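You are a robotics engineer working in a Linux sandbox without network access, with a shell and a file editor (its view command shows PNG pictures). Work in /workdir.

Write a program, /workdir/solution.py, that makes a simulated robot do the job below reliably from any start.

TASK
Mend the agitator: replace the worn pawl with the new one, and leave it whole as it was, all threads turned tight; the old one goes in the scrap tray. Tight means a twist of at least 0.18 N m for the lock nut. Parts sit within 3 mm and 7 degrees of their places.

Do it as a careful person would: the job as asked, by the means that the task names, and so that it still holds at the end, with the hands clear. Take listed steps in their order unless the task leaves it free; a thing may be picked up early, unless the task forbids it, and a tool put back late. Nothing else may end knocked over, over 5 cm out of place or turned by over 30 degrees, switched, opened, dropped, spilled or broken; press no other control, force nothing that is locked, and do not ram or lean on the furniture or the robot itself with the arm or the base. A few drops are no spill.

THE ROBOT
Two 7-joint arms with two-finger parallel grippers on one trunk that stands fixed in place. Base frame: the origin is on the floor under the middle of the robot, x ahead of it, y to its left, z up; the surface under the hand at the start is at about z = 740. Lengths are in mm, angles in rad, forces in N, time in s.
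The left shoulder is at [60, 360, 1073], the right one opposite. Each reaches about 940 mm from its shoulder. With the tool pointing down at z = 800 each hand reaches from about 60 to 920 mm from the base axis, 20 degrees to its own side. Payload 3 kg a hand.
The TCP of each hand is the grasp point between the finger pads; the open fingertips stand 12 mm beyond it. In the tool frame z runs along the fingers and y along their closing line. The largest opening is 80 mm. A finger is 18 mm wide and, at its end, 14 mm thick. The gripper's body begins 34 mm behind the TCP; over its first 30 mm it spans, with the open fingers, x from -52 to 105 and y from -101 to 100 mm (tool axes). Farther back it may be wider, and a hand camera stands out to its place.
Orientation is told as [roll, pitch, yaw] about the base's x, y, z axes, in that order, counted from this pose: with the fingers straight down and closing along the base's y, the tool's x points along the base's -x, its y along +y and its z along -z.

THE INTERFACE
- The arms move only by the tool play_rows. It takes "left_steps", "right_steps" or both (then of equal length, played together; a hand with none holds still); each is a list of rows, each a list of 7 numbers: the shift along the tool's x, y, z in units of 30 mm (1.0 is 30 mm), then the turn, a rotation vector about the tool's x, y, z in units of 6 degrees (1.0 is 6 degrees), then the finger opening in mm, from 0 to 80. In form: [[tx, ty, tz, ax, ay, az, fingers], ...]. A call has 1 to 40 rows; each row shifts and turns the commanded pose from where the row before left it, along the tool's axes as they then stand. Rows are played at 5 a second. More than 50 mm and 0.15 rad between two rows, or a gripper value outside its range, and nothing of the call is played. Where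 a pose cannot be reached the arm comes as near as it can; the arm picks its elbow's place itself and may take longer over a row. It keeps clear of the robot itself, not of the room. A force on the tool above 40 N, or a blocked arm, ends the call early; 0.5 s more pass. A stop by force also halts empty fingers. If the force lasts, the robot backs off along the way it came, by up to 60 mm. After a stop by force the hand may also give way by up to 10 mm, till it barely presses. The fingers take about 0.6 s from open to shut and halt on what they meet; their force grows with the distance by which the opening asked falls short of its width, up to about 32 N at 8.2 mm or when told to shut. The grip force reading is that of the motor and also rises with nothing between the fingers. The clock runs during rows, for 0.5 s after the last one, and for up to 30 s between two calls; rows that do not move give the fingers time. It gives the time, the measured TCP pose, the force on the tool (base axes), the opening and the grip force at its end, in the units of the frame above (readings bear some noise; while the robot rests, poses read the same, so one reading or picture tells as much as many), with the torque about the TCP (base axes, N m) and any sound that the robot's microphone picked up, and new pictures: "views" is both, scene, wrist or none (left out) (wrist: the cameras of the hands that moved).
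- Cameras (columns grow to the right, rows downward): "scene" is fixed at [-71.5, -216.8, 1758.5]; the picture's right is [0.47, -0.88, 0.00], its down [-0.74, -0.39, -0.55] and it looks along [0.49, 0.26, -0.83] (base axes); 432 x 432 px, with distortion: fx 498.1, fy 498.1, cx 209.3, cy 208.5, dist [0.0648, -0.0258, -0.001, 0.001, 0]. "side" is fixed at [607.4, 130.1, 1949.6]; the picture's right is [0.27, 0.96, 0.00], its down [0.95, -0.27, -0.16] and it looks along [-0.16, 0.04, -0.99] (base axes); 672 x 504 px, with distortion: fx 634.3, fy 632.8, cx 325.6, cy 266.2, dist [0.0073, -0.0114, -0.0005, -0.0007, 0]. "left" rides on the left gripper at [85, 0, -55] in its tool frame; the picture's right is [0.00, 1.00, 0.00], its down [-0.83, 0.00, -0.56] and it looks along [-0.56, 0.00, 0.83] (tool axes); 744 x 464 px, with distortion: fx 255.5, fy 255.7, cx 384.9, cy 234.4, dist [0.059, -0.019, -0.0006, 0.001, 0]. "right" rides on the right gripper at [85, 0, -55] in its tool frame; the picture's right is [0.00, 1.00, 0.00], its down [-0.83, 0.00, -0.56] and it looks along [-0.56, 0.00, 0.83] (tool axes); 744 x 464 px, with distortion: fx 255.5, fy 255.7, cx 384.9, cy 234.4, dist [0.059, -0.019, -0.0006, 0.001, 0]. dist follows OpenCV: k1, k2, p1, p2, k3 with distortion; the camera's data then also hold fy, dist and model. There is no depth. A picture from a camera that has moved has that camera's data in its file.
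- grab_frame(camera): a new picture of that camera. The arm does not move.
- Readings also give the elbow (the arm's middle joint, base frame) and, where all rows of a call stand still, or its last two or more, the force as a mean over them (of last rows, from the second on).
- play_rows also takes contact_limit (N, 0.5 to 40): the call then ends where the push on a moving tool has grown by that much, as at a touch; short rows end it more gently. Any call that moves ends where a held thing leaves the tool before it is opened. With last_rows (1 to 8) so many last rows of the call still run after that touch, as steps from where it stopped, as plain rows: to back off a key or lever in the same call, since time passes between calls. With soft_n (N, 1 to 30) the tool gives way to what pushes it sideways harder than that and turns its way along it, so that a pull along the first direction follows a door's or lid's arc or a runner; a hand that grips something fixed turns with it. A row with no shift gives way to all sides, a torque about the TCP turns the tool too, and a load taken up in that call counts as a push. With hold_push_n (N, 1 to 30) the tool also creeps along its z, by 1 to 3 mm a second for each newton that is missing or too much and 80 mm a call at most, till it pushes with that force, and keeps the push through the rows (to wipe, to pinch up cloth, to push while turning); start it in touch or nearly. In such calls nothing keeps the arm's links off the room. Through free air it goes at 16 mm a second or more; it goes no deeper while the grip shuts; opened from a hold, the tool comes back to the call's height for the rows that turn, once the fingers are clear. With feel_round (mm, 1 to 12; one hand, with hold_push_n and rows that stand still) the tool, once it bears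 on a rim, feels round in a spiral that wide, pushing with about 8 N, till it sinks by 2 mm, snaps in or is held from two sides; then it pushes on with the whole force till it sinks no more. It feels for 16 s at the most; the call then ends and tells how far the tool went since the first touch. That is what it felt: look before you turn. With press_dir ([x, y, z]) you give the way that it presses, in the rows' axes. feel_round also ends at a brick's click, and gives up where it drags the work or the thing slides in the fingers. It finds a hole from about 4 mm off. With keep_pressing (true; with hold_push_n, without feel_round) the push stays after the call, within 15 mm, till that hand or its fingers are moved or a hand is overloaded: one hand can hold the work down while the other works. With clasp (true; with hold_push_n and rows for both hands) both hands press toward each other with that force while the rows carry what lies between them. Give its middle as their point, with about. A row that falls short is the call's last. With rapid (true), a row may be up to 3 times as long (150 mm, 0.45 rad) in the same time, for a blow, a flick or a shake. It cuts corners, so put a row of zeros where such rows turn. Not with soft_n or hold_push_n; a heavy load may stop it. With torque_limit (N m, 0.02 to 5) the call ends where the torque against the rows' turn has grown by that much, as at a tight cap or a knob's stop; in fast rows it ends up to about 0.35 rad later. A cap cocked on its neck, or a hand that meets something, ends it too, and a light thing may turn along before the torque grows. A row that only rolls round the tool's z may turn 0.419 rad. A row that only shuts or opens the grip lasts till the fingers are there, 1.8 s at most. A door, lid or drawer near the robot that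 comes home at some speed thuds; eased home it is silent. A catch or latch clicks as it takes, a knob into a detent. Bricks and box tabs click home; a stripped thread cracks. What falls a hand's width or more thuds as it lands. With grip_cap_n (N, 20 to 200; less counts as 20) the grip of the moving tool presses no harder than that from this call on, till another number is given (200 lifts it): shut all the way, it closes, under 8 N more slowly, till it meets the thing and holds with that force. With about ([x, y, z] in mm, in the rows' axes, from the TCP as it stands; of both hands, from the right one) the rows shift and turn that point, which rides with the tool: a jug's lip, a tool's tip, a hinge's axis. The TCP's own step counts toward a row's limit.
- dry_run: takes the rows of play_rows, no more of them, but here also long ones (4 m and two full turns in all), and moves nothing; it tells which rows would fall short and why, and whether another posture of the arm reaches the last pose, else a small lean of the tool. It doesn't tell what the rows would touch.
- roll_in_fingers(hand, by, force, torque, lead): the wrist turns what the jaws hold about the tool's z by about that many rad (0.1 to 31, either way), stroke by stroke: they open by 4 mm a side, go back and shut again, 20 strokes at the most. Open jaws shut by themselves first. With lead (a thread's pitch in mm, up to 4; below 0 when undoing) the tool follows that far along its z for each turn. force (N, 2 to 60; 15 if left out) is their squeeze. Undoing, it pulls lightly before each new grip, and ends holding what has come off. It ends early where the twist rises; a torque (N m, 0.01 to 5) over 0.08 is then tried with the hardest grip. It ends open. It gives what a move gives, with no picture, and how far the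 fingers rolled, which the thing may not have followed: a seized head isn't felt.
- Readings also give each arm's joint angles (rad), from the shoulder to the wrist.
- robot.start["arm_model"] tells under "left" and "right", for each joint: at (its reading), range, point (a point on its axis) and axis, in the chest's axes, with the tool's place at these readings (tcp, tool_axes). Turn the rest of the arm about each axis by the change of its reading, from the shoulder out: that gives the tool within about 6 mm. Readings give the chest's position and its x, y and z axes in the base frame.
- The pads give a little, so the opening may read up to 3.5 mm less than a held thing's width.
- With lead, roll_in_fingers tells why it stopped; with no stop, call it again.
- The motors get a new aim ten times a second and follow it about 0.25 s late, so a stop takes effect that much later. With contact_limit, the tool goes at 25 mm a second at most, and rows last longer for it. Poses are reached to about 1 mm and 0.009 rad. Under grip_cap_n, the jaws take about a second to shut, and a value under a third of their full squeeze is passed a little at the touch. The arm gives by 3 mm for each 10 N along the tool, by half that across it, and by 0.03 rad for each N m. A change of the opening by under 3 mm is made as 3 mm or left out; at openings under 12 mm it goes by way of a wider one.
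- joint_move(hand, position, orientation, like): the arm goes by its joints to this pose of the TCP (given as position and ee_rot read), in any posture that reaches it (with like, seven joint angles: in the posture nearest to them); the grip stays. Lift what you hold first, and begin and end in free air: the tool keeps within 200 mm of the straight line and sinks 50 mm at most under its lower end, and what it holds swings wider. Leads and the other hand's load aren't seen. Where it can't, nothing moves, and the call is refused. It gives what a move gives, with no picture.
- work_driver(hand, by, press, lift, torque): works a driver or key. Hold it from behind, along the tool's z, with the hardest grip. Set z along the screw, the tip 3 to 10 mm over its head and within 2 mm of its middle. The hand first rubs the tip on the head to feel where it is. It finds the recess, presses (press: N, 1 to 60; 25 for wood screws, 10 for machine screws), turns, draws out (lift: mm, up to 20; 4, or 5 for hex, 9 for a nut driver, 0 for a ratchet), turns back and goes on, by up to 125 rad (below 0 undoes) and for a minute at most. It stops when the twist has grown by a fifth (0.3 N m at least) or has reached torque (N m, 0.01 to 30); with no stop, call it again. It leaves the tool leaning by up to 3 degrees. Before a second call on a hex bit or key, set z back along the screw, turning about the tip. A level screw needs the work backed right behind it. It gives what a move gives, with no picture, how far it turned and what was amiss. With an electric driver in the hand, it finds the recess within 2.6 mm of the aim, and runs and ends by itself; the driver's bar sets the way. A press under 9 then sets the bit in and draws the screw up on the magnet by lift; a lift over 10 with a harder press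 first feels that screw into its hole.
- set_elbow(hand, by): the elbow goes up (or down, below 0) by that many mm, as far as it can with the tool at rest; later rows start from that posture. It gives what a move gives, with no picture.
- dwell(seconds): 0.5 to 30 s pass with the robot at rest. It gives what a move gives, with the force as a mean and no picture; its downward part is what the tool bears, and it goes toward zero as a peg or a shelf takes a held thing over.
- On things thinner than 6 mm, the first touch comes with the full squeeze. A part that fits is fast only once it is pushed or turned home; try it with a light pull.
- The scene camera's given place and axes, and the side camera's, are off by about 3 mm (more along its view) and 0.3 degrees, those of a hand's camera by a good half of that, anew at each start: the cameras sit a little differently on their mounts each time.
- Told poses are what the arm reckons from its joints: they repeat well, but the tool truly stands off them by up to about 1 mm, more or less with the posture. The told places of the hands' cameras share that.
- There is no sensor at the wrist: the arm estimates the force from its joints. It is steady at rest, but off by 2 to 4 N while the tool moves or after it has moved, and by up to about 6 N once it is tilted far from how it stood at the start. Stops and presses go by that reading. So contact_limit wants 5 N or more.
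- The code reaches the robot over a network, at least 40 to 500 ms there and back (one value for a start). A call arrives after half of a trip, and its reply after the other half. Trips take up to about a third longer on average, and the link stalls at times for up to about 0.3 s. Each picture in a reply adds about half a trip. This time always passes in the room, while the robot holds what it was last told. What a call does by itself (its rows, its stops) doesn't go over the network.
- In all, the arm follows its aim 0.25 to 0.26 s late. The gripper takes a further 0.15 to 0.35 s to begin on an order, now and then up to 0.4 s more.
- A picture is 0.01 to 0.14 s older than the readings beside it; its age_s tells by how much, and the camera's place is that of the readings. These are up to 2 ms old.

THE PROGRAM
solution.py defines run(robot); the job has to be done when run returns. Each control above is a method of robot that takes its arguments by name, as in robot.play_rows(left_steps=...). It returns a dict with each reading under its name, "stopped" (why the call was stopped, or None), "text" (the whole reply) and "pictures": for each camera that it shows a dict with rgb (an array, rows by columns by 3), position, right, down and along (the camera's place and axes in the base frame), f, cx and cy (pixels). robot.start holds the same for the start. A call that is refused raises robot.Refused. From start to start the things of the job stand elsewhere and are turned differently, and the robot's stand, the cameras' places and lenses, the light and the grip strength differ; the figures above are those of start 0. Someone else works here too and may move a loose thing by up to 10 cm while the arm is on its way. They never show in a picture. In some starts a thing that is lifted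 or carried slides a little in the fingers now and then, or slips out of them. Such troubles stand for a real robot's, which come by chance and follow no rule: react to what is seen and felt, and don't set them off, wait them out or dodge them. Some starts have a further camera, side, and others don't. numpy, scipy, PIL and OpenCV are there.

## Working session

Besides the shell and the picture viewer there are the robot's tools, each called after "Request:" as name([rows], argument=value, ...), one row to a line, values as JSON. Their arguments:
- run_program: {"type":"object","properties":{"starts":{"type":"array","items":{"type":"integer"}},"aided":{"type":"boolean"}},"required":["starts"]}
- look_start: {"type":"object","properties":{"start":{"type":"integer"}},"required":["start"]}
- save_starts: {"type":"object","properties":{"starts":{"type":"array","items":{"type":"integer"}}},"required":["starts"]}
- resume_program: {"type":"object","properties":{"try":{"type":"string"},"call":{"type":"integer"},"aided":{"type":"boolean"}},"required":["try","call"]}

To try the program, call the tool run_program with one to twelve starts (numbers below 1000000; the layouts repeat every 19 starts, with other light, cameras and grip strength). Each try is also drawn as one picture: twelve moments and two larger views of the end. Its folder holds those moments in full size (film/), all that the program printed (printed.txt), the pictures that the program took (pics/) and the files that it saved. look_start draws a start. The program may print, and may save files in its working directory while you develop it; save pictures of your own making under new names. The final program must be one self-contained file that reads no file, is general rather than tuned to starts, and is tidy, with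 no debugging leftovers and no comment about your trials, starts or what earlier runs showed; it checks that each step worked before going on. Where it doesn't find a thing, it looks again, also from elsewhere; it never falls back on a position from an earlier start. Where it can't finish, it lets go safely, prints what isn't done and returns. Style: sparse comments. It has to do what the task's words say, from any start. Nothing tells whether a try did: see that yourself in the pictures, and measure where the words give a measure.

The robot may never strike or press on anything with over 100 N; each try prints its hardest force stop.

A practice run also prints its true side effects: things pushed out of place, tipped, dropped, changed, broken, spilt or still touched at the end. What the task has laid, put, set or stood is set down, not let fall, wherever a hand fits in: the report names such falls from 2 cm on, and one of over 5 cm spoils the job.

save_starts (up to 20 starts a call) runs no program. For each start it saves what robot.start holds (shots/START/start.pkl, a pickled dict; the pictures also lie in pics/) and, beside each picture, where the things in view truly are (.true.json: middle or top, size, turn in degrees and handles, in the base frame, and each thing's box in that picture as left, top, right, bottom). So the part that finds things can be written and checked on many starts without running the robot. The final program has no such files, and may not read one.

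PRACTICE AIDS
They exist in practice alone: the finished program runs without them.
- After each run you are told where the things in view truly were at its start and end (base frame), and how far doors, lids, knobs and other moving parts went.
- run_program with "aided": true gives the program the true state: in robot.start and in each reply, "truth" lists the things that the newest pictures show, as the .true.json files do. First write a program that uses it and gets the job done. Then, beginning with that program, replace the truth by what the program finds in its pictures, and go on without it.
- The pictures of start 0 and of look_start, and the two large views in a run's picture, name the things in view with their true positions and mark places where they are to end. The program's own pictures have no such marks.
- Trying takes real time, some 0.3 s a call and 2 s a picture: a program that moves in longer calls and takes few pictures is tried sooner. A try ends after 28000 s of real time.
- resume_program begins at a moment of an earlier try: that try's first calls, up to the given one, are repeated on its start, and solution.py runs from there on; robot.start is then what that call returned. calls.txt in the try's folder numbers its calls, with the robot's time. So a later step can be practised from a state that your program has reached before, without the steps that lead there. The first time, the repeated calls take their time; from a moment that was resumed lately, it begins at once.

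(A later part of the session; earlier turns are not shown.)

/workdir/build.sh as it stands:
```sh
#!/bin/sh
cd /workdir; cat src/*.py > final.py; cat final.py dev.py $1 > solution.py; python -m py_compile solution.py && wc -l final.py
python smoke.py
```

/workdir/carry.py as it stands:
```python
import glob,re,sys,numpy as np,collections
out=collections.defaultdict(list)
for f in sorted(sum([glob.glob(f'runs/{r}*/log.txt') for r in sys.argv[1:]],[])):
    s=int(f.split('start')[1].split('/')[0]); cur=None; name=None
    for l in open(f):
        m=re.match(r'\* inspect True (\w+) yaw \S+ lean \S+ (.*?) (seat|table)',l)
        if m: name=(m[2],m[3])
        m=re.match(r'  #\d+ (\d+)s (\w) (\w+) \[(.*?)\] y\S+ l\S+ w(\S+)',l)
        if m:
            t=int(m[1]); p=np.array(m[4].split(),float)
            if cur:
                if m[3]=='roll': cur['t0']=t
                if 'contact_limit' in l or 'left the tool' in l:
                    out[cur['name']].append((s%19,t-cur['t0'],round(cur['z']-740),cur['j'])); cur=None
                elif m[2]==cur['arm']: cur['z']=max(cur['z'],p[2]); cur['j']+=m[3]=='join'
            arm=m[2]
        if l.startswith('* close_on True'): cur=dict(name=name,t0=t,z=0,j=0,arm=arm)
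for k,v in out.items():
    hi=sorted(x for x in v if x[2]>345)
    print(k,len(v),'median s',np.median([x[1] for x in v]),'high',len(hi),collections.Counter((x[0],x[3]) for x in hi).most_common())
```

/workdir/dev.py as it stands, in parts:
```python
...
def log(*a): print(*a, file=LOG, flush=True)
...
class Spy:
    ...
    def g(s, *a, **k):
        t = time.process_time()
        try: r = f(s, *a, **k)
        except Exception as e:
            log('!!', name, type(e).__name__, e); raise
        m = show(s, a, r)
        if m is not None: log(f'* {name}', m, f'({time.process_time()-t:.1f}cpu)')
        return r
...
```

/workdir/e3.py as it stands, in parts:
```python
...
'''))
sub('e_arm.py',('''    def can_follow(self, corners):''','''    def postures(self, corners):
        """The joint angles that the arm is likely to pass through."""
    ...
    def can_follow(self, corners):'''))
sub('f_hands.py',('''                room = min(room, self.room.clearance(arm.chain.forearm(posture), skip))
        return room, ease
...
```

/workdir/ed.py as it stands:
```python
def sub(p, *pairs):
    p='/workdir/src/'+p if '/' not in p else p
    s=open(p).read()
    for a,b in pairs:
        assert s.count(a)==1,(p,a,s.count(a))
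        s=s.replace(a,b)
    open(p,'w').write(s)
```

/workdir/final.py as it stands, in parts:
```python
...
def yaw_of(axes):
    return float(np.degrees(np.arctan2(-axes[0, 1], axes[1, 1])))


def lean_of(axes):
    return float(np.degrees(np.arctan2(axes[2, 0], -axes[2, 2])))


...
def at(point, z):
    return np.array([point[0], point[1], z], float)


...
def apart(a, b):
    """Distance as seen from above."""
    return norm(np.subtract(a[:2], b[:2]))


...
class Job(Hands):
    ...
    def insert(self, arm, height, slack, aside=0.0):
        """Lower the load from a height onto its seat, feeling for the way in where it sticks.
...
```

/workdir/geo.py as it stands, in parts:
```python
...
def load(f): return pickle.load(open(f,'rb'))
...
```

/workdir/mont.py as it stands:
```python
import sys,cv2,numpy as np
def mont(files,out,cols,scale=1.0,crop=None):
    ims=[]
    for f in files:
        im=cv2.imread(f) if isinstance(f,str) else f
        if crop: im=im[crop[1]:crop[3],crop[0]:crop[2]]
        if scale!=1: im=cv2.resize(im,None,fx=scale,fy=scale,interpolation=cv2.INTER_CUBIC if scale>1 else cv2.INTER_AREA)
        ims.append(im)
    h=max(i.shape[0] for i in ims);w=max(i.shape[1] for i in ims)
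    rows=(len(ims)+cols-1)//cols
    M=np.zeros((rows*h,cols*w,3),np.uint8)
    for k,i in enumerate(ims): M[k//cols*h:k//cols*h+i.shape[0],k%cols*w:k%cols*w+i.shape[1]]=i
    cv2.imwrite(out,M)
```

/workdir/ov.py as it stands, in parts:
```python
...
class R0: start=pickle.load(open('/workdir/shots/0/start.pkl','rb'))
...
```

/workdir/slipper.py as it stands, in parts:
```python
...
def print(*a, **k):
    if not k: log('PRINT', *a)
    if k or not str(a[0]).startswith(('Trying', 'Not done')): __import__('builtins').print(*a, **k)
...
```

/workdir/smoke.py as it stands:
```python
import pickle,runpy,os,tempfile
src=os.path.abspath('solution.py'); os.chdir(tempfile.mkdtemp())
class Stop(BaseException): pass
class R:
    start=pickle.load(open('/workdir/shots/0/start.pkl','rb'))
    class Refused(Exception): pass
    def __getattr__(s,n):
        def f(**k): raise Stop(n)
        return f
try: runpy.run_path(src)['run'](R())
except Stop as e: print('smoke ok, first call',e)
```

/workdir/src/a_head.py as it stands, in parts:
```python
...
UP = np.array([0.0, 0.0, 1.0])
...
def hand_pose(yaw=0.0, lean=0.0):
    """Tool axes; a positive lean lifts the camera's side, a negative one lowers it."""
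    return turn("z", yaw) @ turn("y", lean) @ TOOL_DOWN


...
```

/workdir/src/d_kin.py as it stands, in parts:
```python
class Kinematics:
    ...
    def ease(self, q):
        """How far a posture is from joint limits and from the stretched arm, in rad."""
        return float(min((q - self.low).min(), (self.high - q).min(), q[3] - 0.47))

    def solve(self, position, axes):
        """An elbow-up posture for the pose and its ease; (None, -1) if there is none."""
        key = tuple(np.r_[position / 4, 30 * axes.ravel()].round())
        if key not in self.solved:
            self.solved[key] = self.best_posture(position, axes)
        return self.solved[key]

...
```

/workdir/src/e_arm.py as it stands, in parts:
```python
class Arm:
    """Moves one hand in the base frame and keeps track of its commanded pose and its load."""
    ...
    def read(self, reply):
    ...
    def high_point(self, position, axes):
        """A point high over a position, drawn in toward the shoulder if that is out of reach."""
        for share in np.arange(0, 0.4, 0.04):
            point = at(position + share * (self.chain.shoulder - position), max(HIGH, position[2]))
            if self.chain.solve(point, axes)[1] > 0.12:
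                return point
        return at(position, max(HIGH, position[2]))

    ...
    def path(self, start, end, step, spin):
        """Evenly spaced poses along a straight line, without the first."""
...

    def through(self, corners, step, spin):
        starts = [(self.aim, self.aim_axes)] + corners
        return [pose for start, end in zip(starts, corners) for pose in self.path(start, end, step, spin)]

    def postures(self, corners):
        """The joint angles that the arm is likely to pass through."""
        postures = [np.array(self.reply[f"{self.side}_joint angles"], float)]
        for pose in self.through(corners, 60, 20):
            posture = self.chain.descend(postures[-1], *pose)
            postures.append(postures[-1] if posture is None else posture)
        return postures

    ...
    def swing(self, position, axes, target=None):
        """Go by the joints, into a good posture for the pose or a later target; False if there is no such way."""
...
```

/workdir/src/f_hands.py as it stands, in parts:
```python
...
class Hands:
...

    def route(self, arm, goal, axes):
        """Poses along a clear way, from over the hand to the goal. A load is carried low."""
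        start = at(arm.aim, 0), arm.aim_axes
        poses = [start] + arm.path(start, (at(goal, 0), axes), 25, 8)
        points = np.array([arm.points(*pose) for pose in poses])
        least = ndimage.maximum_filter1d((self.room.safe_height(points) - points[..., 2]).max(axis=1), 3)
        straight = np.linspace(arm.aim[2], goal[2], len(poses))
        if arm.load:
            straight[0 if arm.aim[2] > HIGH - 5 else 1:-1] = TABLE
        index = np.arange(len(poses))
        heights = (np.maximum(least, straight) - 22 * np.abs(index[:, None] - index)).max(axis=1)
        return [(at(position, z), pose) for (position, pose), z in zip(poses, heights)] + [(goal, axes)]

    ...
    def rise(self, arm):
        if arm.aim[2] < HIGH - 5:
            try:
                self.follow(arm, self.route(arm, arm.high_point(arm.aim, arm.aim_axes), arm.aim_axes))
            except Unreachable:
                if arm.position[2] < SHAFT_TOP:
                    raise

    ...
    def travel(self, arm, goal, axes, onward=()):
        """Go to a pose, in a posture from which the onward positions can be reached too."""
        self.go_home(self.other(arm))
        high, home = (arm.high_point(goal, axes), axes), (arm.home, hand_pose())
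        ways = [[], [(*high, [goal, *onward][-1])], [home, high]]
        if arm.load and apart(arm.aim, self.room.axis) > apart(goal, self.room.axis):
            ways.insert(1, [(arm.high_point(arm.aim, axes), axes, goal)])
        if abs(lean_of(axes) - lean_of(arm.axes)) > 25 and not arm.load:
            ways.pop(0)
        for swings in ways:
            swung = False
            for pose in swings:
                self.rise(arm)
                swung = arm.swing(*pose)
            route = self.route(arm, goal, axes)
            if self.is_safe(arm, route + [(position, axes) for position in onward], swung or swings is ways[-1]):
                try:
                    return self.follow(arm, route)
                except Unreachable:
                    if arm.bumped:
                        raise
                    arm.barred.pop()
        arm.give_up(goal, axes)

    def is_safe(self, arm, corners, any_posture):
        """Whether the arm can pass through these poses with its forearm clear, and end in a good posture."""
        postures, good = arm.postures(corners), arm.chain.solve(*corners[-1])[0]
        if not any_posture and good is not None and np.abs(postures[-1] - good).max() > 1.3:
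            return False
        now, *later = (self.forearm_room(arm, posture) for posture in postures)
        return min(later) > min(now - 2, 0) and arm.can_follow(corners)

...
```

```bash
cd /workdir && cat > t.py <<'EOF'
import glob,re
seen=set()
for f in sorted(glob.glob('runs/039*/log.txt')+glob.glob('runs/040*/log.txt')):
    s=int(f.split('start')[1].split('/')[0])%19
    if s in seen or s not in (0,1,6,7,17,18,4,5,8,10): continue
    seen.add(s); L=open(f).read().split('\n'); print('== layout',s)
    on=False; nm=False
    for i,l in enumerate(L):
        if l.startswith('* inspect True'): nm='new pawl' in l
        if l.startswith('* close_on True') and nm: on=True; l=L[i-1]; print('  grip',re.sub(r' w\S+ F\[.*?\]','',l)[6:110]); continue
        if on and ('join' in l or 'DRY' in l or 'REFUSED' in l): print('      ',re.sub(r' w\S+ F\[.*?\]','',l)[2:130])
        if on and ('contact_limit' in l or 'left the tool' in l): print('   end',re.sub(r' w\S+ F\[.*?\]','',l)[6:95]); on=False
EOF
python t.py | sed 's/  */ /g'; python - <<'EOF'
import pickle
s=pickle.load(open('/workdir/shots/0/start.pkl','rb')); print(s['arm_model']['right']['range'], s['arm_model']['left']['range'])
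EOF
```

```text
== layout 17
 grip 414s r play [339. -20.5 761.6] y86 l-35 q[ 0.7 0.4 0.2 2.5 2.2 0.4 -2.8] 
 #158 423s r join [ 339. -20.4 1099.7] y-0 l-35 q[ 1.9 -0.7 -0.7 2.6 -1.1 1.2 1.7] 
 end 435s r play [483. 159.5 872.3] y-0 l-35 q[-1.4 -0.7 2.3 2. -0.1 0.3 1.3] {'contact
== layout 18
 grip 551s r play [ 601. -136.2 762. ] y50 l-35 q[-0.3 0.8 0.6 2.3 0. -0.3 -0.9] 
 #226 560s r join [ 601. -135.5 1100.4] y0 l-35 q[ 0.4 -0.1 0. 2.3 -0.6 0.4 0.8] 
 end 572s r play [630.8 111. 873.3] y-0 l-35 q[ 0.2 0.8 0.7 1.6 -1.5 0.8 1.7] {'contact
== layout 0
 grip 429s r play [ 353. -164.3 762.2] y103 l-35 q[ 0.2 0.3 0.2 2.7 1.6 0.5 -2.9] 
 swing REFUSED [ 352.7 -164.3 1100. ] (0.0cpu)
 swing REFUSED [ 399.2 110.4 1100. ] (0.0cpu)
 #146 436s r join [ 380.3 -520.1 1149.8] y0 l-0 q[-0.4 -0.6 -0. 2.5 -0. 1.3 -0.5] 
 #147 440s r join [ 398.8 110.8 1100.1] y-0 l-35 q[ 1. -0. 0. 2.2 -0.7 0.8 1.5] 
 end 450s r play [431.3 110.3 872.2] y-1 l-35 q[ 1.1 0.4 -0.1 2.2 -1.1 0.5 2. ] {'contact
== layout 1
 grip 416s r play [566.8 -58.3 762.2] y-173 l-35 q[ 0.4 0.9 0.1 1.5 0.2 1.4 -2.9] 
 #159 425s r join [ 566.4 -58.6 1100. ] y0 l-35 q[ 0.5 -0.1 0.1 2.3 -0.6 0.5 1.1] 
 end 439s r play [630.8 160.4 872.9] y0 l-35 q[ 0.2 1. 0.8 1.5 -1.5 0.9 1.6] {'contact_
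== layout 4
 grip 390s l play [ 426. -100.5 754.4] y31 l0 q[ 0.4 0.7 0.5 2. -0.6 0.5 1.8] 
 end 396s l play [539.9 -31. 754.1] y60 l-0 q[ 0.6 0.7 0.1 1.9 -0.2 0.5 1.9] {'contact_
 grip 420s r play [538.2 -29.1 762.6] y-29 l-35 q[ 1.4 0.8 -0.7 2.2 -0.4 0.2 1.8] 
 end 429s r play [581.2 210.5 872.4] y0 l-35 q[ 1.3 0.9 -0.5 1.5 -0.3 0.5 1.3] {'contact_
== layout 5
 grip 406s l play [448.3 -93.7 754.2] y17 l-0 q[ 0.4 0.8 0.5 2. -0.6 0.6 1.6] 
 end 413s l play [509.7 -0.3 754.2] y-1 l0 q[ 0.1 0.7 0.5 2. -0.7 0.5 1.1] {'contact_l
 grip 441s r play [507.8 -0.1 762.4] y-2 l-35 q[ 1.5 0.9 -0.9 2.2 -0.7 -0.2 1.7] 
 end 453s r play [581.4 209.7 872.4] y-1 l-35 q[ 1.2 0.8 -0.4 1.5 -0.4 0.5 1.3] {'contact
== layout 6
 grip 407s r play [581.6 106.7 762.1] y132 l-35 q[ 0.4 1. 0.2 1.4 0.5 0.9 -2.1] 
 #147 416s r join [ 580.9 106.5 1100.3] y-0 l-35 q[ 0.7 0.3 0.1 1.8 -0.7 0.8 1.2] 
 end 426s r play [580.6 260.4 871.7] y-1 l-35 q[ 0.9 0.9 0.1 1.2 -0.8 0.7 1.5] {'contact
== layout 7
 grip 406s l play [594.1 -21.9 754.5] y-7 l0 q[ 0.6 0.8 -0. 1.7 0. 0.6 0.5] 
 end 418s l play [479.8 539.9 754.5] y120 l0 q[ 0. 0.5 -0.3 2.5 0.6 0.3 1.2] {'contact_
 grip 439s l play [478.7 540.2 761.9] y-62 l-35 q[-0.3 0.5 -0.2 2.4 1.2 0.8 -2.7] 
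 #175 446s l join [ 478.7 540.5 1099.8] y-0 l-35 q[ 0.3 -0.7 -0.8 2.7 -0.5 0.4 -0.1] 
 #178 449s l play [477.3 541.5 792.6] y-0 l-35 q[ 1.8 -0.7 -2.4 2.7 0. -0.6 -0.8] left hand out of reach, approached as far a
 #182 457s l join [ 599.9 311. 1099.5] y-0 l-35 q[ 1.1 -0.5 -1. 2.4 -1. 0.5 0.8] 
 end 467s l play [632.2 310.4 873.8] y0 l-35 q[ 0.5 0.4 -0.4 2.5 -0.3 -0.3 0.4] {'contact_
== layout 10
 grip 432s r play [ 573. -142. 761.9] y119 l-35 q[ 0.1 0.7 0.2 2. 0.7 0.8 -2.4] 
 #146 441s r join [ 572.8 -141.7 1099.8] y1 l-35 q[ 0.4 -0.2 0. 2.4 -0.6 0.4 0.9] 
 end 454s r play [730.9 110.6 872. ] y1 l-35 q[ 0.1 1.1 0.8 1.3 -1.5 0.9 1.4] {'contact_
== layout 8
 grip 457s r play [820.2 2.2 756.3] y-147 l20 q[ 0.2 1.4 0.5 0.8 -0.5 0.7 -3.1] 
 end 484s r play [570.9 210. 756.3] y120 l20 q[ 0.9 1.3 0.1 0.8 -0.4 1.2 -1. ] {'contact
 grip 518s l play [569.9 212.8 762.5] y-61 l-35 q[-0.1 0.6 0.3 2.2 1.7 0.3 -2.5] 
 #188 528s l join [ 570.2 212.5 1099.5] y0 l-35 q[ 2.7 0.4 -2.3 2.5 0.2 0.3 0.2] 
 end 542s l play [731.3 211. 875.7] y0 l-35 q[ 0.5 0.6 -0.3 2.1 -0.2 -0.1 0.5] {'contact_
[[-2.86234, 2.86234], [-1.72788, 1.72788], [-2.86234, 2.86234], [0.10472, 3.03687], [-2.86234, 2.86234], [-0.57596, 3.12414], [-3.64774, 2.07694]] [[-2.86234, 2.86234], [-1.72788, 1.72788], [-2.86234, 2.86234], [0.10472, 3.03687], [-2.86234, 2.86234], [-0.57596, 3.12414], [-3.64774, 2.07694]]
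```

```bash
cd /workdir && cat > t.py <<'EOF'
from ov import *
import re
seen=set()
for f in sorted(glob.glob('runs/03[459]*/log.txt')+glob.glob('runs/040*/log.txt')):
    s=int(f.split('start')[1].split('/')[0])%19; L=open(f).read().split('\n'); on=nm=False
    for i,l in enumerate(L):
        if l.startswith('* inspect True'): nm='new pawl' in l or 'worn pawl' in l
        m=re.match(r'  #\d+ \d+s (\w) (\w+) \[(.*?)\] y(\S+) l(\S+) .* q\[(.*?)\]',l)
        if m: last_=(m[1],np.array(m[3].split(),float),float(m[4]),float(m[5]),np.array(m[6].split(),float))
        if l.startswith('* close_on True') and nm: on=True; g=last_; sw=0
        if on and m and m[2]=='join' and m[1]==g[0]: sw+=1
        if on and 'left the tool' in l: on=False
        if on and 'contact_limit' in l:
            on=False
            if not sw or (s,g[0],round(g[2]/20)) in seen: continue
            seen.add((s,g[0],round(g[2]/20))); R0.start=pickle.load(open(f'shots/{s}/start.pkl','rb'))
            a=Arm(R0,'left' if g[0]=='l' else 'right'); a.aim=g[1]+30*UP; a.aim_axes=hand_pose(g[2],g[3]); a.reply={f'{a.side}_joint angles':g[4]}
            goal,ax=last_[1]+[-32,0,20],hand_pose(last_[2],last_[3]); good=a.chain.solve(goal,ax)[0]; o=[]
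            for corners in ([(goal,ax)],[(a.aim,hand_pose(g[2])),(a.aim,hand_pose(last_[2])),(goal,ax)],[(a.aim,hand_pose(g[2],15)),(a.aim,hand_pose(last_[2],15)),(goal,ax)]):
                P=a.postures(corners); stuck=sum(p is q for p,q in zip(P,P[1:]))
                o.append(f'd{np.abs(P[-1]-good).max():.1f} e{min(map(a.chain.ease,P[1:])):.2f} end{a.chain.ease(P[-1]):.2f} s{stuck}')
            print(s,g[0],g[2],g[3],'->',last_[2],last_[3],'|',' | '.join(o))
EOF
python t.py | sort -n
```

```text
0 r 103.0 -35.0 -> -0.0 -35.0 | d3.7 e0.00 end0.00 s1 | d1.1 e0.20 end0.65 s0 | d1.0 e0.20 end0.67 s0
1 r -174.0 -35.0 -> -0.0 -35.0 | d1.7 e0.58 end0.58 s0 | d1.5 e0.70 end0.70 s0 | d1.7 e0.60 end0.60 s0
4 r 60.0 -35.0 -> 0.0 -35.0 | d1.7 e0.25 end0.52 s0 | d0.9 e0.68 end0.86 s0 | d0.9 e0.66 end0.87 s0
5 r -157.0 -35.0 -> -1.0 -35.0 | d1.7 e0.52 end0.52 s0 | d1.4 e0.69 end0.69 s0 | d1.7 e0.55 end0.55 s0
6 r 131.0 -35.0 -> -0.0 -35.0 | d1.6 e0.47 end0.47 s0 | d1.3 e0.62 end0.62 s0 | d1.3 e0.62 end0.62 s0
7 l -31.0 -35.0 -> -31.0 -35.0 | d0.1 e0.59 end0.59 s0 | d0.3 e0.58 end0.58 s1 | d0.4 e0.57 end0.58 s1
7 l -61.0 -35.0 -> -31.0 -35.0 | d0.2 e0.59 end0.59 s0 | d0.1 e0.54 end0.59 s0 | d0.0 e0.54 end0.59 s0
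8 l -61.0 -35.0 -> -0.0 -35.0 | d2.4 e0.19 end0.19 s0 | d0.6 e0.50 end0.50 s0 | d0.6 e0.50 end0.50 s0
9 r 60.0 -35.0 -> -0.0 -35.0 | d1.9 e0.19 end0.57 s0 | d1.1 e0.65 end0.91 s0 | d1.0 e0.63 end0.91 s0
10 r 118.0 -35.0 -> -0.0 -35.0 | d1.6 e0.57 end0.57 s0 | d1.3 e0.70 end0.70 s0 | d1.3 e0.69 end0.69 s0
14 l -61.0 -35.0 -> -0.0 -35.0 | d4.5 e0.00 end0.00 s0 | d2.8 e0.40 end0.40 s0 | d2.5 e0.40 end0.40 s0
16 r -0.0 -35.0 -> 80.0 -20.0 | d3.2 e0.00 end0.00 s0 | d1.3 e0.36 end0.36 s0 | d1.3 e0.36 end0.36 s0
17 r -0.0 -35.0 -> 100.0 -20.0 | d2.0 e0.49 end0.73 s0 | d1.0 e0.64 end0.64 s0 | d1.0 e0.64 end0.64 s0
17 r 86.0 -35.0 -> -0.0 -35.0 | d3.5 e0.00 end0.00 s1 | d0.8 e0.47 end0.86 s0 | d0.8 e0.46 end0.88 s0
18 r 50.0 -34.0 -> -0.0 -35.0 | d1.9 e0.25 end0.65 s0 | d1.0 e0.69 end0.84 s0 | d0.9 e0.67 end0.84 s0
```

```bash
cd /workdir && cp final.py final_prev.py && cat > e29.py <<'EOF'
from ed import sub
sub('e_arm.py',
('''    def through(self, corners, step, spin):
        starts = [(self.aim, self.aim_axes)] + corners
''','''    def through(self, corners, step, spin, start=None):
        starts = [start or (self.aim, self.aim_axes)] + corners
'''),
('''        return [pose for start, end in zip(starts, corners) for pose in self.path(start, end, step, spin)]
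''','''        return [pose for here, there in zip(starts, corners) for pose in self.path(here, there, step, spin)]
'''))
sub('f_hands.py',
('''    def route(self, arm, goal, axes):
        """Poses along a clear way, from over the hand to the goal. A load is carried low."""
        start = at(arm.aim, 0), arm.aim_axes
        poses = [start] + arm.path(start, (at(goal, 0), axes), 25, 8)
''','''    def route(self, arm, goal, axes, turns=()):
        """Poses along a clear way from over the hand to the goal, after turns on the spot. A load is carried low."""
        start = at(arm.aim, 0), arm.aim_axes
        poses = [start] + arm.through([(start[0], pose) for pose in turns] + [(at(goal, 0), axes)], 25, 8, start)
'''),
('''        ways = [[], [(*high, [goal, *onward][-1])], [home, high]]
        if arm.load and apart(arm.aim, self.room.axis) > apart(goal, self.room.axis):
            ways.insert(1, [(arm.high_point(arm.aim, axes), axes, goal)])
        if abs(lean_of(axes) - lean_of(arm.axes)) > 25 and not arm.load:
            ways.pop(0)
        for swings in ways:
            swung = False
            for pose in swings:
                self.rise(arm)
                swung = arm.swing(*pose)
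            route = self.route(arm, goal, axes)
            if self.is_safe(arm, route + [(position, axes) for position in onward], swung or swings is ways[-1]):
''','''        # Each way is a list of swings by the joints and a list of turns on the spot.
        ways = [([], []), ([(*high, [goal, *onward][-1])], []), ([home, high], [])]
        if arm.load:
            if apart(arm.aim, self.room.axis) > apart(goal, self.room.axis):
                ways.insert(1, ([(arm.high_point(arm.aim, axes), axes, goal)], []))
            ways.insert(1, ([], [hand_pose(yaw_of(arm.axes)), hand_pose(yaw_of(axes))]))
        elif abs(lean_of(axes) - lean_of(arm.axes)) > 25:
            ways.pop(0)
        for way in ways:
            swung, (swings, turns) = False, way
            for pose in swings:
                self.rise(arm)
                swung = arm.swing(*pose)
            route = self.route(arm, goal, axes, turns)
            leeway = np.inf if swung or way is ways[-1] else 1.7 if turns else 1.3
            if self.is_safe(arm, route + [(position, axes) for position in onward], leeway):
'''),
('''    def is_safe(self, arm, corners, any_posture):
        """Whether the arm can pass through these poses with its forearm clear, and end in a good posture."""
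''','''    def is_safe(self, arm, corners, leeway):
        """Whether the arm can pass these poses with its forearm clear, and end within leeway (rad) of a good posture."""
'''),
('''        if not any_posture and good is not None and np.abs(postures[-1] - good).max() > 1.3:
''','''        if good is not None and np.abs(postures[-1] - good).max() > leeway:
'''))
EOF
python e29.py && ./build.sh && awk 'length>120' final.py; python -c "
for s in (0,1,6,7,8,10,14,16,17,18,4,9): print(s+19*40, end=', ')"
```

```text
1795 final.py
smoke ok, first call joint_move
        """Whether the arm can pass these poses with its forearm clear, and end within leeway (rad) of a good posture."""
760, 761, 766, 767, 768, 770, 774, 776, 777, 778, 764, 769, 
```

```bash
cd /workdir && python - <<'EOF'
from ed import sub
sub('f_hands.py',('''"""Whether the arm can pass these poses with its forearm clear, and end within leeway (rad) of a good posture."""''','''"""Whether the arm passes these poses with its forearm clear and ends within leeway (rad) of a good posture."""'''))
EOF
./build.sh && awk 'length>120' final.py
```

```text
1795 final.py
smoke ok, first call joint_move
```

Request:
run_program(starts=[760,761,766,767,768,770,774,776,777,778,764,769], aided=true)

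```text
start 760: the program ran to its end; ended at 748 s after 283 calls; force stops 0; side effects: none; picture: runs/041_start760/film.png
truly, at the start (base frame, mm): new pawl middle [352.0, -161.0, 748.0], turned -77.0 degrees; agitator auger middle [460.0, 110.0, 883.0], turned -90.0 degrees; softener cap middle [460.0, 110.0, 952.0], turned -90.0 degrees; scrap tray top [649.0, -118.0, 744.0], turned -112.0 degrees; leaflet middle [740.0, 348.0, 873.0], turned -98.0 degrees; agitator base middle [460.0, 110.0, 847.0], turned -90.0 degrees
truly, at the end (base frame, mm): new pawl middle [433.0, 110.0, 858.0], turned -180.0 degrees; agitator auger middle [460.0, 110.0, 883.0], turned -90.0 degrees; softener cap middle [460.0, 110.0, 952.0], turned -90.0 degrees; worn pawl middle [647.0, -118.0, 752.0], turned 160.0 degrees; scrap tray top [649.0, -118.0, 744.0], turned -112.0 degrees
The agitator is mended.

start 761: the program ran to its end; ended at 769 s after 274 calls; force stops 0; side effects: none; picture: runs/041_start761/film.png
truly, at the start (base frame, mm): new pawl middle [565.0, -59.0, 748.0], turned 7.0 degrees; agitator auger middle [660.0, 160.0, 883.0], turned -90.0 degrees; softener cap middle [660.0, 160.0, 952.0], turned -90.0 degrees; scrap tray top [861.0, -110.0, 744.0], turned -67.0 degrees
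truly, at the end (base frame, mm): new pawl middle [633.0, 161.0, 858.0], turned -180.0 degrees; agitator auger middle [660.0, 160.0, 883.0], turned -90.0 degrees; softener cap middle [660.0, 160.0, 952.0], turned -90.0 degrees; worn pawl middle [861.0, -112.0, 752.0], turned -160.0 degrees; scrap tray top [862.0, -110.0, 744.0], turned -67.0 degrees
The agitator is mended.

start 766: the program ran to its end; ended at 758 s after 284 calls; force stops 0; side effects: none; picture: runs/041_start766/film.png
truly, at the start (base frame, mm): new pawl middle [580.0, 107.0, 748.0], turned -48.0 degrees; agitator auger middle [610.0, 260.0, 883.0], turned -90.0 degrees; softener cap middle [610.0, 260.0, 952.0], turned -90.0 degrees; scrap tray top [590.0, -94.0, 744.0], turned -2.0 degrees; agitator base middle [610.0, 260.0, 847.0], turned -90.0 degrees
truly, at the end (base frame, mm): new pawl middle [583.0, 259.0, 858.0], turned 180.0 degrees; agitator auger middle [609.0, 260.0, 883.0], turned -90.0 degrees; softener cap middle [610.0, 260.0, 952.0], turned -90.0 degrees; worn pawl middle [590.0, -97.0, 752.0], turned -100.0 degrees; scrap tray top [590.0, -93.0, 744.0], turned -2.0 degrees
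The agitator is mended.

start 767: the program ran to its end; ended at 856 s after 294 calls; force stops 0; side effects: none; picture: runs/041_start767/film.png
truly, at the start (base frame, mm): new pawl middle [593.0, -22.0, 748.0], turned -7.0 degrees; agitator auger middle [660.0, 310.0, 883.0], turned -90.0 degrees; softener cap middle [660.0, 310.0, 952.0], turned -90.0 degrees; scrap tray top [727.0, 94.0, 744.0], turned -60.0 degrees
truly, at the end (base frame, mm): new pawl middle [634.0, 310.0, 858.0], turned -179.0 degrees; agitator auger middle [660.0, 310.0, 883.0], turned -80.0 degrees; softener cap middle [660.0, 310.0, 952.0], turned -90.0 degrees; worn pawl middle [726.0, 91.0, 752.0], turned -160.0 degrees; scrap tray top [728.0, 94.0, 744.0], turned -60.0 degrees
The agitator is mended.

start 768: the program ran to its end; ended at 907 s after 286 calls; force stops 0; side effects: none; picture: runs/041_start768/film.png
truly, at the start (base frame, mm): new pawl middle [820.0, 2.0, 748.0], turned -148.0 degrees; agitator auger middle [760.0, 210.0, 883.0], turned -90.0 degrees; softener cap middle [760.0, 210.0, 952.0], turned -90.0 degrees; scrap tray top [706.0, -110.0, 744.0], turned -147.0 degrees
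truly, at the end (base frame, mm): new pawl middle [734.0, 210.0, 858.0], turned 180.0 degrees; agitator auger middle [760.0, 211.0, 883.0], turned -90.0 degrees; softener cap middle [760.0, 210.0, 952.0], turned -90.0 degrees; worn pawl middle [705.0, -109.0, 752.0], turned 120.0 degrees; scrap tray top [706.0, -110.0, 744.0], turned -147.0 degrees
The agitator is mended.

start 770: the program ran to its end; ended at 887 s after 345 calls; force stops 0; side effects: none; picture: runs/041_start770/film.png
truly, at the start (base frame, mm): new pawl middle [573.0, -141.0, 748.0], turned -61.0 degrees; agitator auger middle [760.0, 110.0, 883.0], turned -90.0 degrees; softener cap middle [760.0, 110.0, 952.0], turned -90.0 degrees; scrap tray top [823.0, -106.0, 744.0], turned 166.0 degrees; scrap tray middle [823.0, -106.0, 754.0], turned 166.0 degrees
truly, at the end (base frame, mm): new pawl middle [734.0, 111.0, 858.0], turned 180.0 degrees; agitator auger middle [761.0, 111.0, 883.0], turned 145.0 degrees; softener cap middle [760.0, 110.0, 952.0], turned -90.0 degrees; worn pawl middle [825.0, -109.0, 752.0], turned -100.0 degrees; scrap tray top [823.0, -106.0, 744.0], turned 166.0 degrees
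Trying again: the auger slipped out of the fingers.
Trying again: the auger slipped out of the fingers.
The agitator is mended.

start 774: the program ran to its end; ended at 780 s after 295 calls; force stops 0; side effects: none; picture: runs/041_start774/film.png
truly, at the start (base frame, mm): new pawl middle [400.0, 110.0, 748.0], turned 127.0 degrees; agitator auger middle [560.0, 110.0, 883.0], turned -90.0 degrees; softener cap middle [560.0, 110.0, 952.0], turned -90.0 degrees; scrap tray top [493.0, -198.0, 744.0], turned -52.0 degrees; agitator base middle [560.0, 110.0, 847.0], turned -90.0 degrees
truly, at the end (base frame, mm): new pawl middle [533.0, 110.0, 858.0], turned -180.0 degrees; agitator auger middle [560.0, 111.0, 883.0], turned -90.0 degrees; softener cap middle [560.0, 110.0, 952.0], turned -90.0 degrees; worn pawl middle [492.0, -201.0, 752.0], turned -120.0 degrees; scrap tray top [493.0, -198.0, 744.0], turned -52.0 degrees
The agitator is mended.

start 776: the program ran to its end; ended at 780 s after 292 calls; force stops 0; side effects: none; picture: runs/041_start776/film.png
truly, at the start (base frame, mm): new pawl middle [423.0, -5.0, 748.0], turned 131.0 degrees; agitator auger middle [510.0, 160.0, 883.0], turned -90.0 degrees; softener cap middle [510.0, 160.0, 952.0], turned -90.0 degrees; scrap tray top [479.0, -151.0, 744.0], turned -11.0 degrees; agitator base middle [510.0, 160.0, 847.0], turned -90.0 degrees
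truly, at the end (base frame, mm): new pawl middle [484.0, 159.0, 858.0], turned -180.0 degrees; agitator auger middle [510.0, 161.0, 883.0], turned -90.0 degrees; softener cap middle [510.0, 160.0, 952.0], turned -90.0 degrees; worn pawl middle [478.0, -156.0, 752.0], turned -100.0 degrees; scrap tray top [479.0, -151.0, 744.0], turned -11.0 degrees
The agitator is mended.

start 777: the program ran to its end; ended at 750 s after 276 calls; force stops 0; side effects: none; picture: runs/041_start777/film.png
truly, at the start (base frame, mm): new pawl middle [338.0, -19.0, 748.0], turned -95.0 degrees; agitator auger middle [510.0, 160.0, 883.0], turned -90.0 degrees; softener cap middle [510.0, 160.0, 952.0], turned -90.0 degrees; scrap tray top [515.0, -64.0, 744.0], turned -170.0 degrees
truly, at the end (base frame, mm): new pawl middle [483.0, 160.0, 858.0], turned 180.0 degrees; agitator auger middle [510.0, 161.0, 883.0], turned -90.0 degrees; softener cap middle [510.0, 160.0, 952.0], turned -90.0 degrees; worn pawl middle [516.0, -69.0, 752.0], turned -80.0 degrees; scrap tray top [515.0, -64.0, 744.0], turned -170.0 degrees
The agitator is mended.

start 778: the program ran to its end; ended at 794 s after 278 calls; force stops 0; side effects: none; picture: runs/041_start778/film.png
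truly, at the start (base frame, mm): new pawl middle [603.0, -135.0, 748.0], turned -130.0 degrees; agitator auger middle [660.0, 110.0, 883.0], turned -90.0 degrees; softener cap middle [660.0, 110.0, 952.0], turned -90.0 degrees; scrap tray top [772.0, -157.0, 744.0], turned -64.0 degrees
truly, at the end (base frame, mm): new pawl middle [634.0, 111.0, 858.0], turned -180.0 degrees; agitator auger middle [661.0, 111.0, 883.0], turned -112.0 degrees; softener cap middle [660.0, 110.0, 952.0], turned -90.0 degrees; worn pawl middle [773.0, -159.0, 752.0], turned -160.0 degrees; scrap tray top [772.0, -157.0, 744.0], turned -64.0 degrees
The agitator is mended.

start 764: the program ran to its end; ended at 846 s after 303 calls; force stops 0; side effects: none; picture: runs/041_start764/film.png
truly, at the start (base frame, mm): new pawl middle [427.0, -99.0, 748.0], turned 122.0 degrees; agitator auger middle [610.0, 210.0, 883.0], turned -90.0 degrees; softener cap middle [610.0, 210.0, 952.0], turned -90.0 degrees; scrap tray top [677.0, -43.0, 744.0], turned 119.0 degrees
truly, at the end (base frame, mm): new pawl middle [584.0, 211.0, 858.0], turned 180.0 degrees; agitator auger middle [610.0, 211.0, 883.0], turned -90.0 degrees; softener cap middle [610.0, 210.0, 952.0], turned -90.0 degrees; worn pawl middle [676.0, -42.0, 752.0], turned -159.0 degrees; scrap tray top [677.0, -43.0, 744.0], turned 119.0 degrees
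The agitator is mended.

start 769: the program ran to its end; ended at 790 s after 291 calls; force stops 0; side effects: none; picture: runs/041_start769/film.png
truly, at the start (base frame, mm): new pawl middle [525.0, -64.0, 748.0], turned 104.0 degrees; agitator auger middle [610.0, 160.0, 883.0], turned -90.0 degrees; softener cap middle [610.0, 160.0, 952.0], turned -90.0 degrees; scrap tray top [684.0, -19.0, 744.0], turned -180.0 degrees; agitator base middle [610.0, 160.0, 847.0], turned -90.0 degrees
truly, at the end (base frame, mm): new pawl middle [584.0, 160.0, 858.0], turned -180.0 degrees; agitator auger middle [610.0, 160.0, 883.0], turned -90.0 degrees; softener cap middle [610.0, 160.0, 952.0], turned -90.0 degrees; worn pawl middle [682.0, -23.0, 752.0], turned -100.0 degrees; scrap tray top [684.0, -19.0, 744.0], turned -180.0 degrees
The agitator is mended.
```

```bash
cd /workdir && python carry.py 041 | grep pawl; grep -c 'out of reach\|REFUSED\|Unreachable' runs/041*/log.txt | sed 's/runs.041_start//; s/.log.txt//' | tr '\n' ' '; echo; for s in 767 778; do echo == $s; grep -n 'truth agitator auger\|DONE.*auger\|inspect.*auger\|insert DONE\|feel_round\|screw_on\|press_cap' runs/041_start$s/log.txt | cut -c1-120; done
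```

```text
('worn pawl', 'seat') 12 median s 14.0 high 0 []
('new pawl', 'table') 18 median s 14.0 high 1 [((7, 3), 1)]
760:0 761:0 764:0 766:1 767:4 768:2 769:0 770:1 774:0 776:0 777:0 778:0 
== 767
2:      truth agitator auger [660.0, 310.0, 883.0] -90.0 0
92:* inspect True left yaw 0 lean 0 auger seat [660.3 309.9 883. ] yaw 0 tilt 0 ERR [ 0.3 -0.1  0. ] 90 ttilt 0 (0.2cpu)
101:      truth agitator auger [599.0, 689.0, 821.0] -82.0 0
108:* take_off DONE  ['auger'] t=308.0 (0.4cpu)
116:      truth agitator auger [600.0, 690.0, 786.0] -83.0 0
265:* insert DONE  [] t=505.9 (0.3cpu)
297:* insert DONE  [] t=546.0 (0.1cpu)
321:* inspect True left yaw -0 lean 0 auger table [600.2 689.7 786. ] yaw -0 tilt 0 ERR [ 0.2 -0.3 -0. ] 83 ttilt 0 (0.3
338:* insert DONE  [] t=599.4 (0.1cpu)
342:      truth agitator auger [660.0, 310.0, 883.0] -80.0 0
347:* put_back DONE  ['auger'] t=606.3 (0.5cpu)
368:* insert DONE  [] t=633.8 (0.1cpu)
372:* screw_on DONE True [] t=802.2 (0.2cpu)
403:* insert DONE  [] t=837.5 (0.0cpu)
405:* press_cap DONE True [] t=840.3 (0.0cpu)
== 778
2:      truth agitator auger [660.0, 110.0, 883.0] -90.0 0
95:* inspect True left yaw 0 lean 0 auger seat [660.5 111.2 883. ] yaw 0 tilt 0 ERR [0.5 1.2 0. ] 90 ttilt 0 (0.2cpu)
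104:      truth agitator auger [661.0, 479.0, 825.0] -90.0 1
110:* take_off DONE  ['auger'] t=307.7 (0.4cpu)
118:      truth agitator auger [660.0, 478.0, 786.0] -90.0 0
234:* insert DONE  [] t=455.0 (0.1cpu)
271:* insert DONE  [] t=502.5 (0.1cpu)
295:* inspect True left yaw 0 lean 0 auger table [659.6 479.4 786.1] yaw 0 tilt 0 ERR [-0.4  1.4  0.1] 90 ttilt 0 (0.3cp
306:* insert DONE  [] t=546.6 (0.1cpu)
310:      truth agitator auger [661.0, 111.0, 883.0] -90.0 0
315:* put_back DONE  ['auger'] t=553.2 (0.5cpu)
342:* insert DONE  [] t=586.4 (0.1cpu)
346:* screw_on DONE True [] t=742.1 (0.1cpu)
351:      truth agitator auger [661.0, 111.0, 883.0] -112.0 0
379:* insert DONE  [] t=775.4 (0.0cpu)
381:* press_cap DONE True [] t=778.1 (0.0cpu)
```

```bash
cd /workdir && ls && cat build.sh && wc -l final.py solution.py && ls runs | tail -5
```

```text
__pycache__
aided.py
aided2.py
arm0.py
armchk.py
armchk2.py
body.py
build.sh
cap.py
capflip.py
capsheet.py
carry.py
cases.py
col.py
cover.py
dbg0.py
dev.py
drops.py
e1.py
e10.py
e11.py
e12.py
e13.py
e14.py
e15.py
e16.py
e17.py
e18.py
e19.py
e2.py
e20.py
e21.py
e22.py
e23.py
e24.py
e25.py
e26.py
e27.py
e28.py
e29.py
e3.py
e4.py
e5.py
e6.py
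e7.py
e8.py
e9.py
ease.py
ed.py
exam.py
final.py
final_prev.py
force.sh
geo.py
layouts.py
lib0.py
mapchk.py
mont.py
moved.py
moves.py
nom.py
old
ov.py
pad.pkl
padcal.py
pics
plan.py
runs
shots
slipper.py
slips.py
smoke.py
solution.py
src
src_old
start0
swl.py
t.py
t1.py
t2.py
t3.py
t4.py
t5.py
t6.py
teeth2.py
toss.py
toss0.py
tossum.py
v
vt.py
vt2.py
vt3.py
vw.py
why.sh
#!/bin/sh
cd /workdir; cat src/*.py > final.py; cat final.py dev.py $1 > solution.py; python -m py_compile solution.py && wc -l final.py
python smoke.py
  1795 final.py
  1887 solution.py
  3682 total
041_start770
041_start774
041_start776
041_start777
041_start778
```

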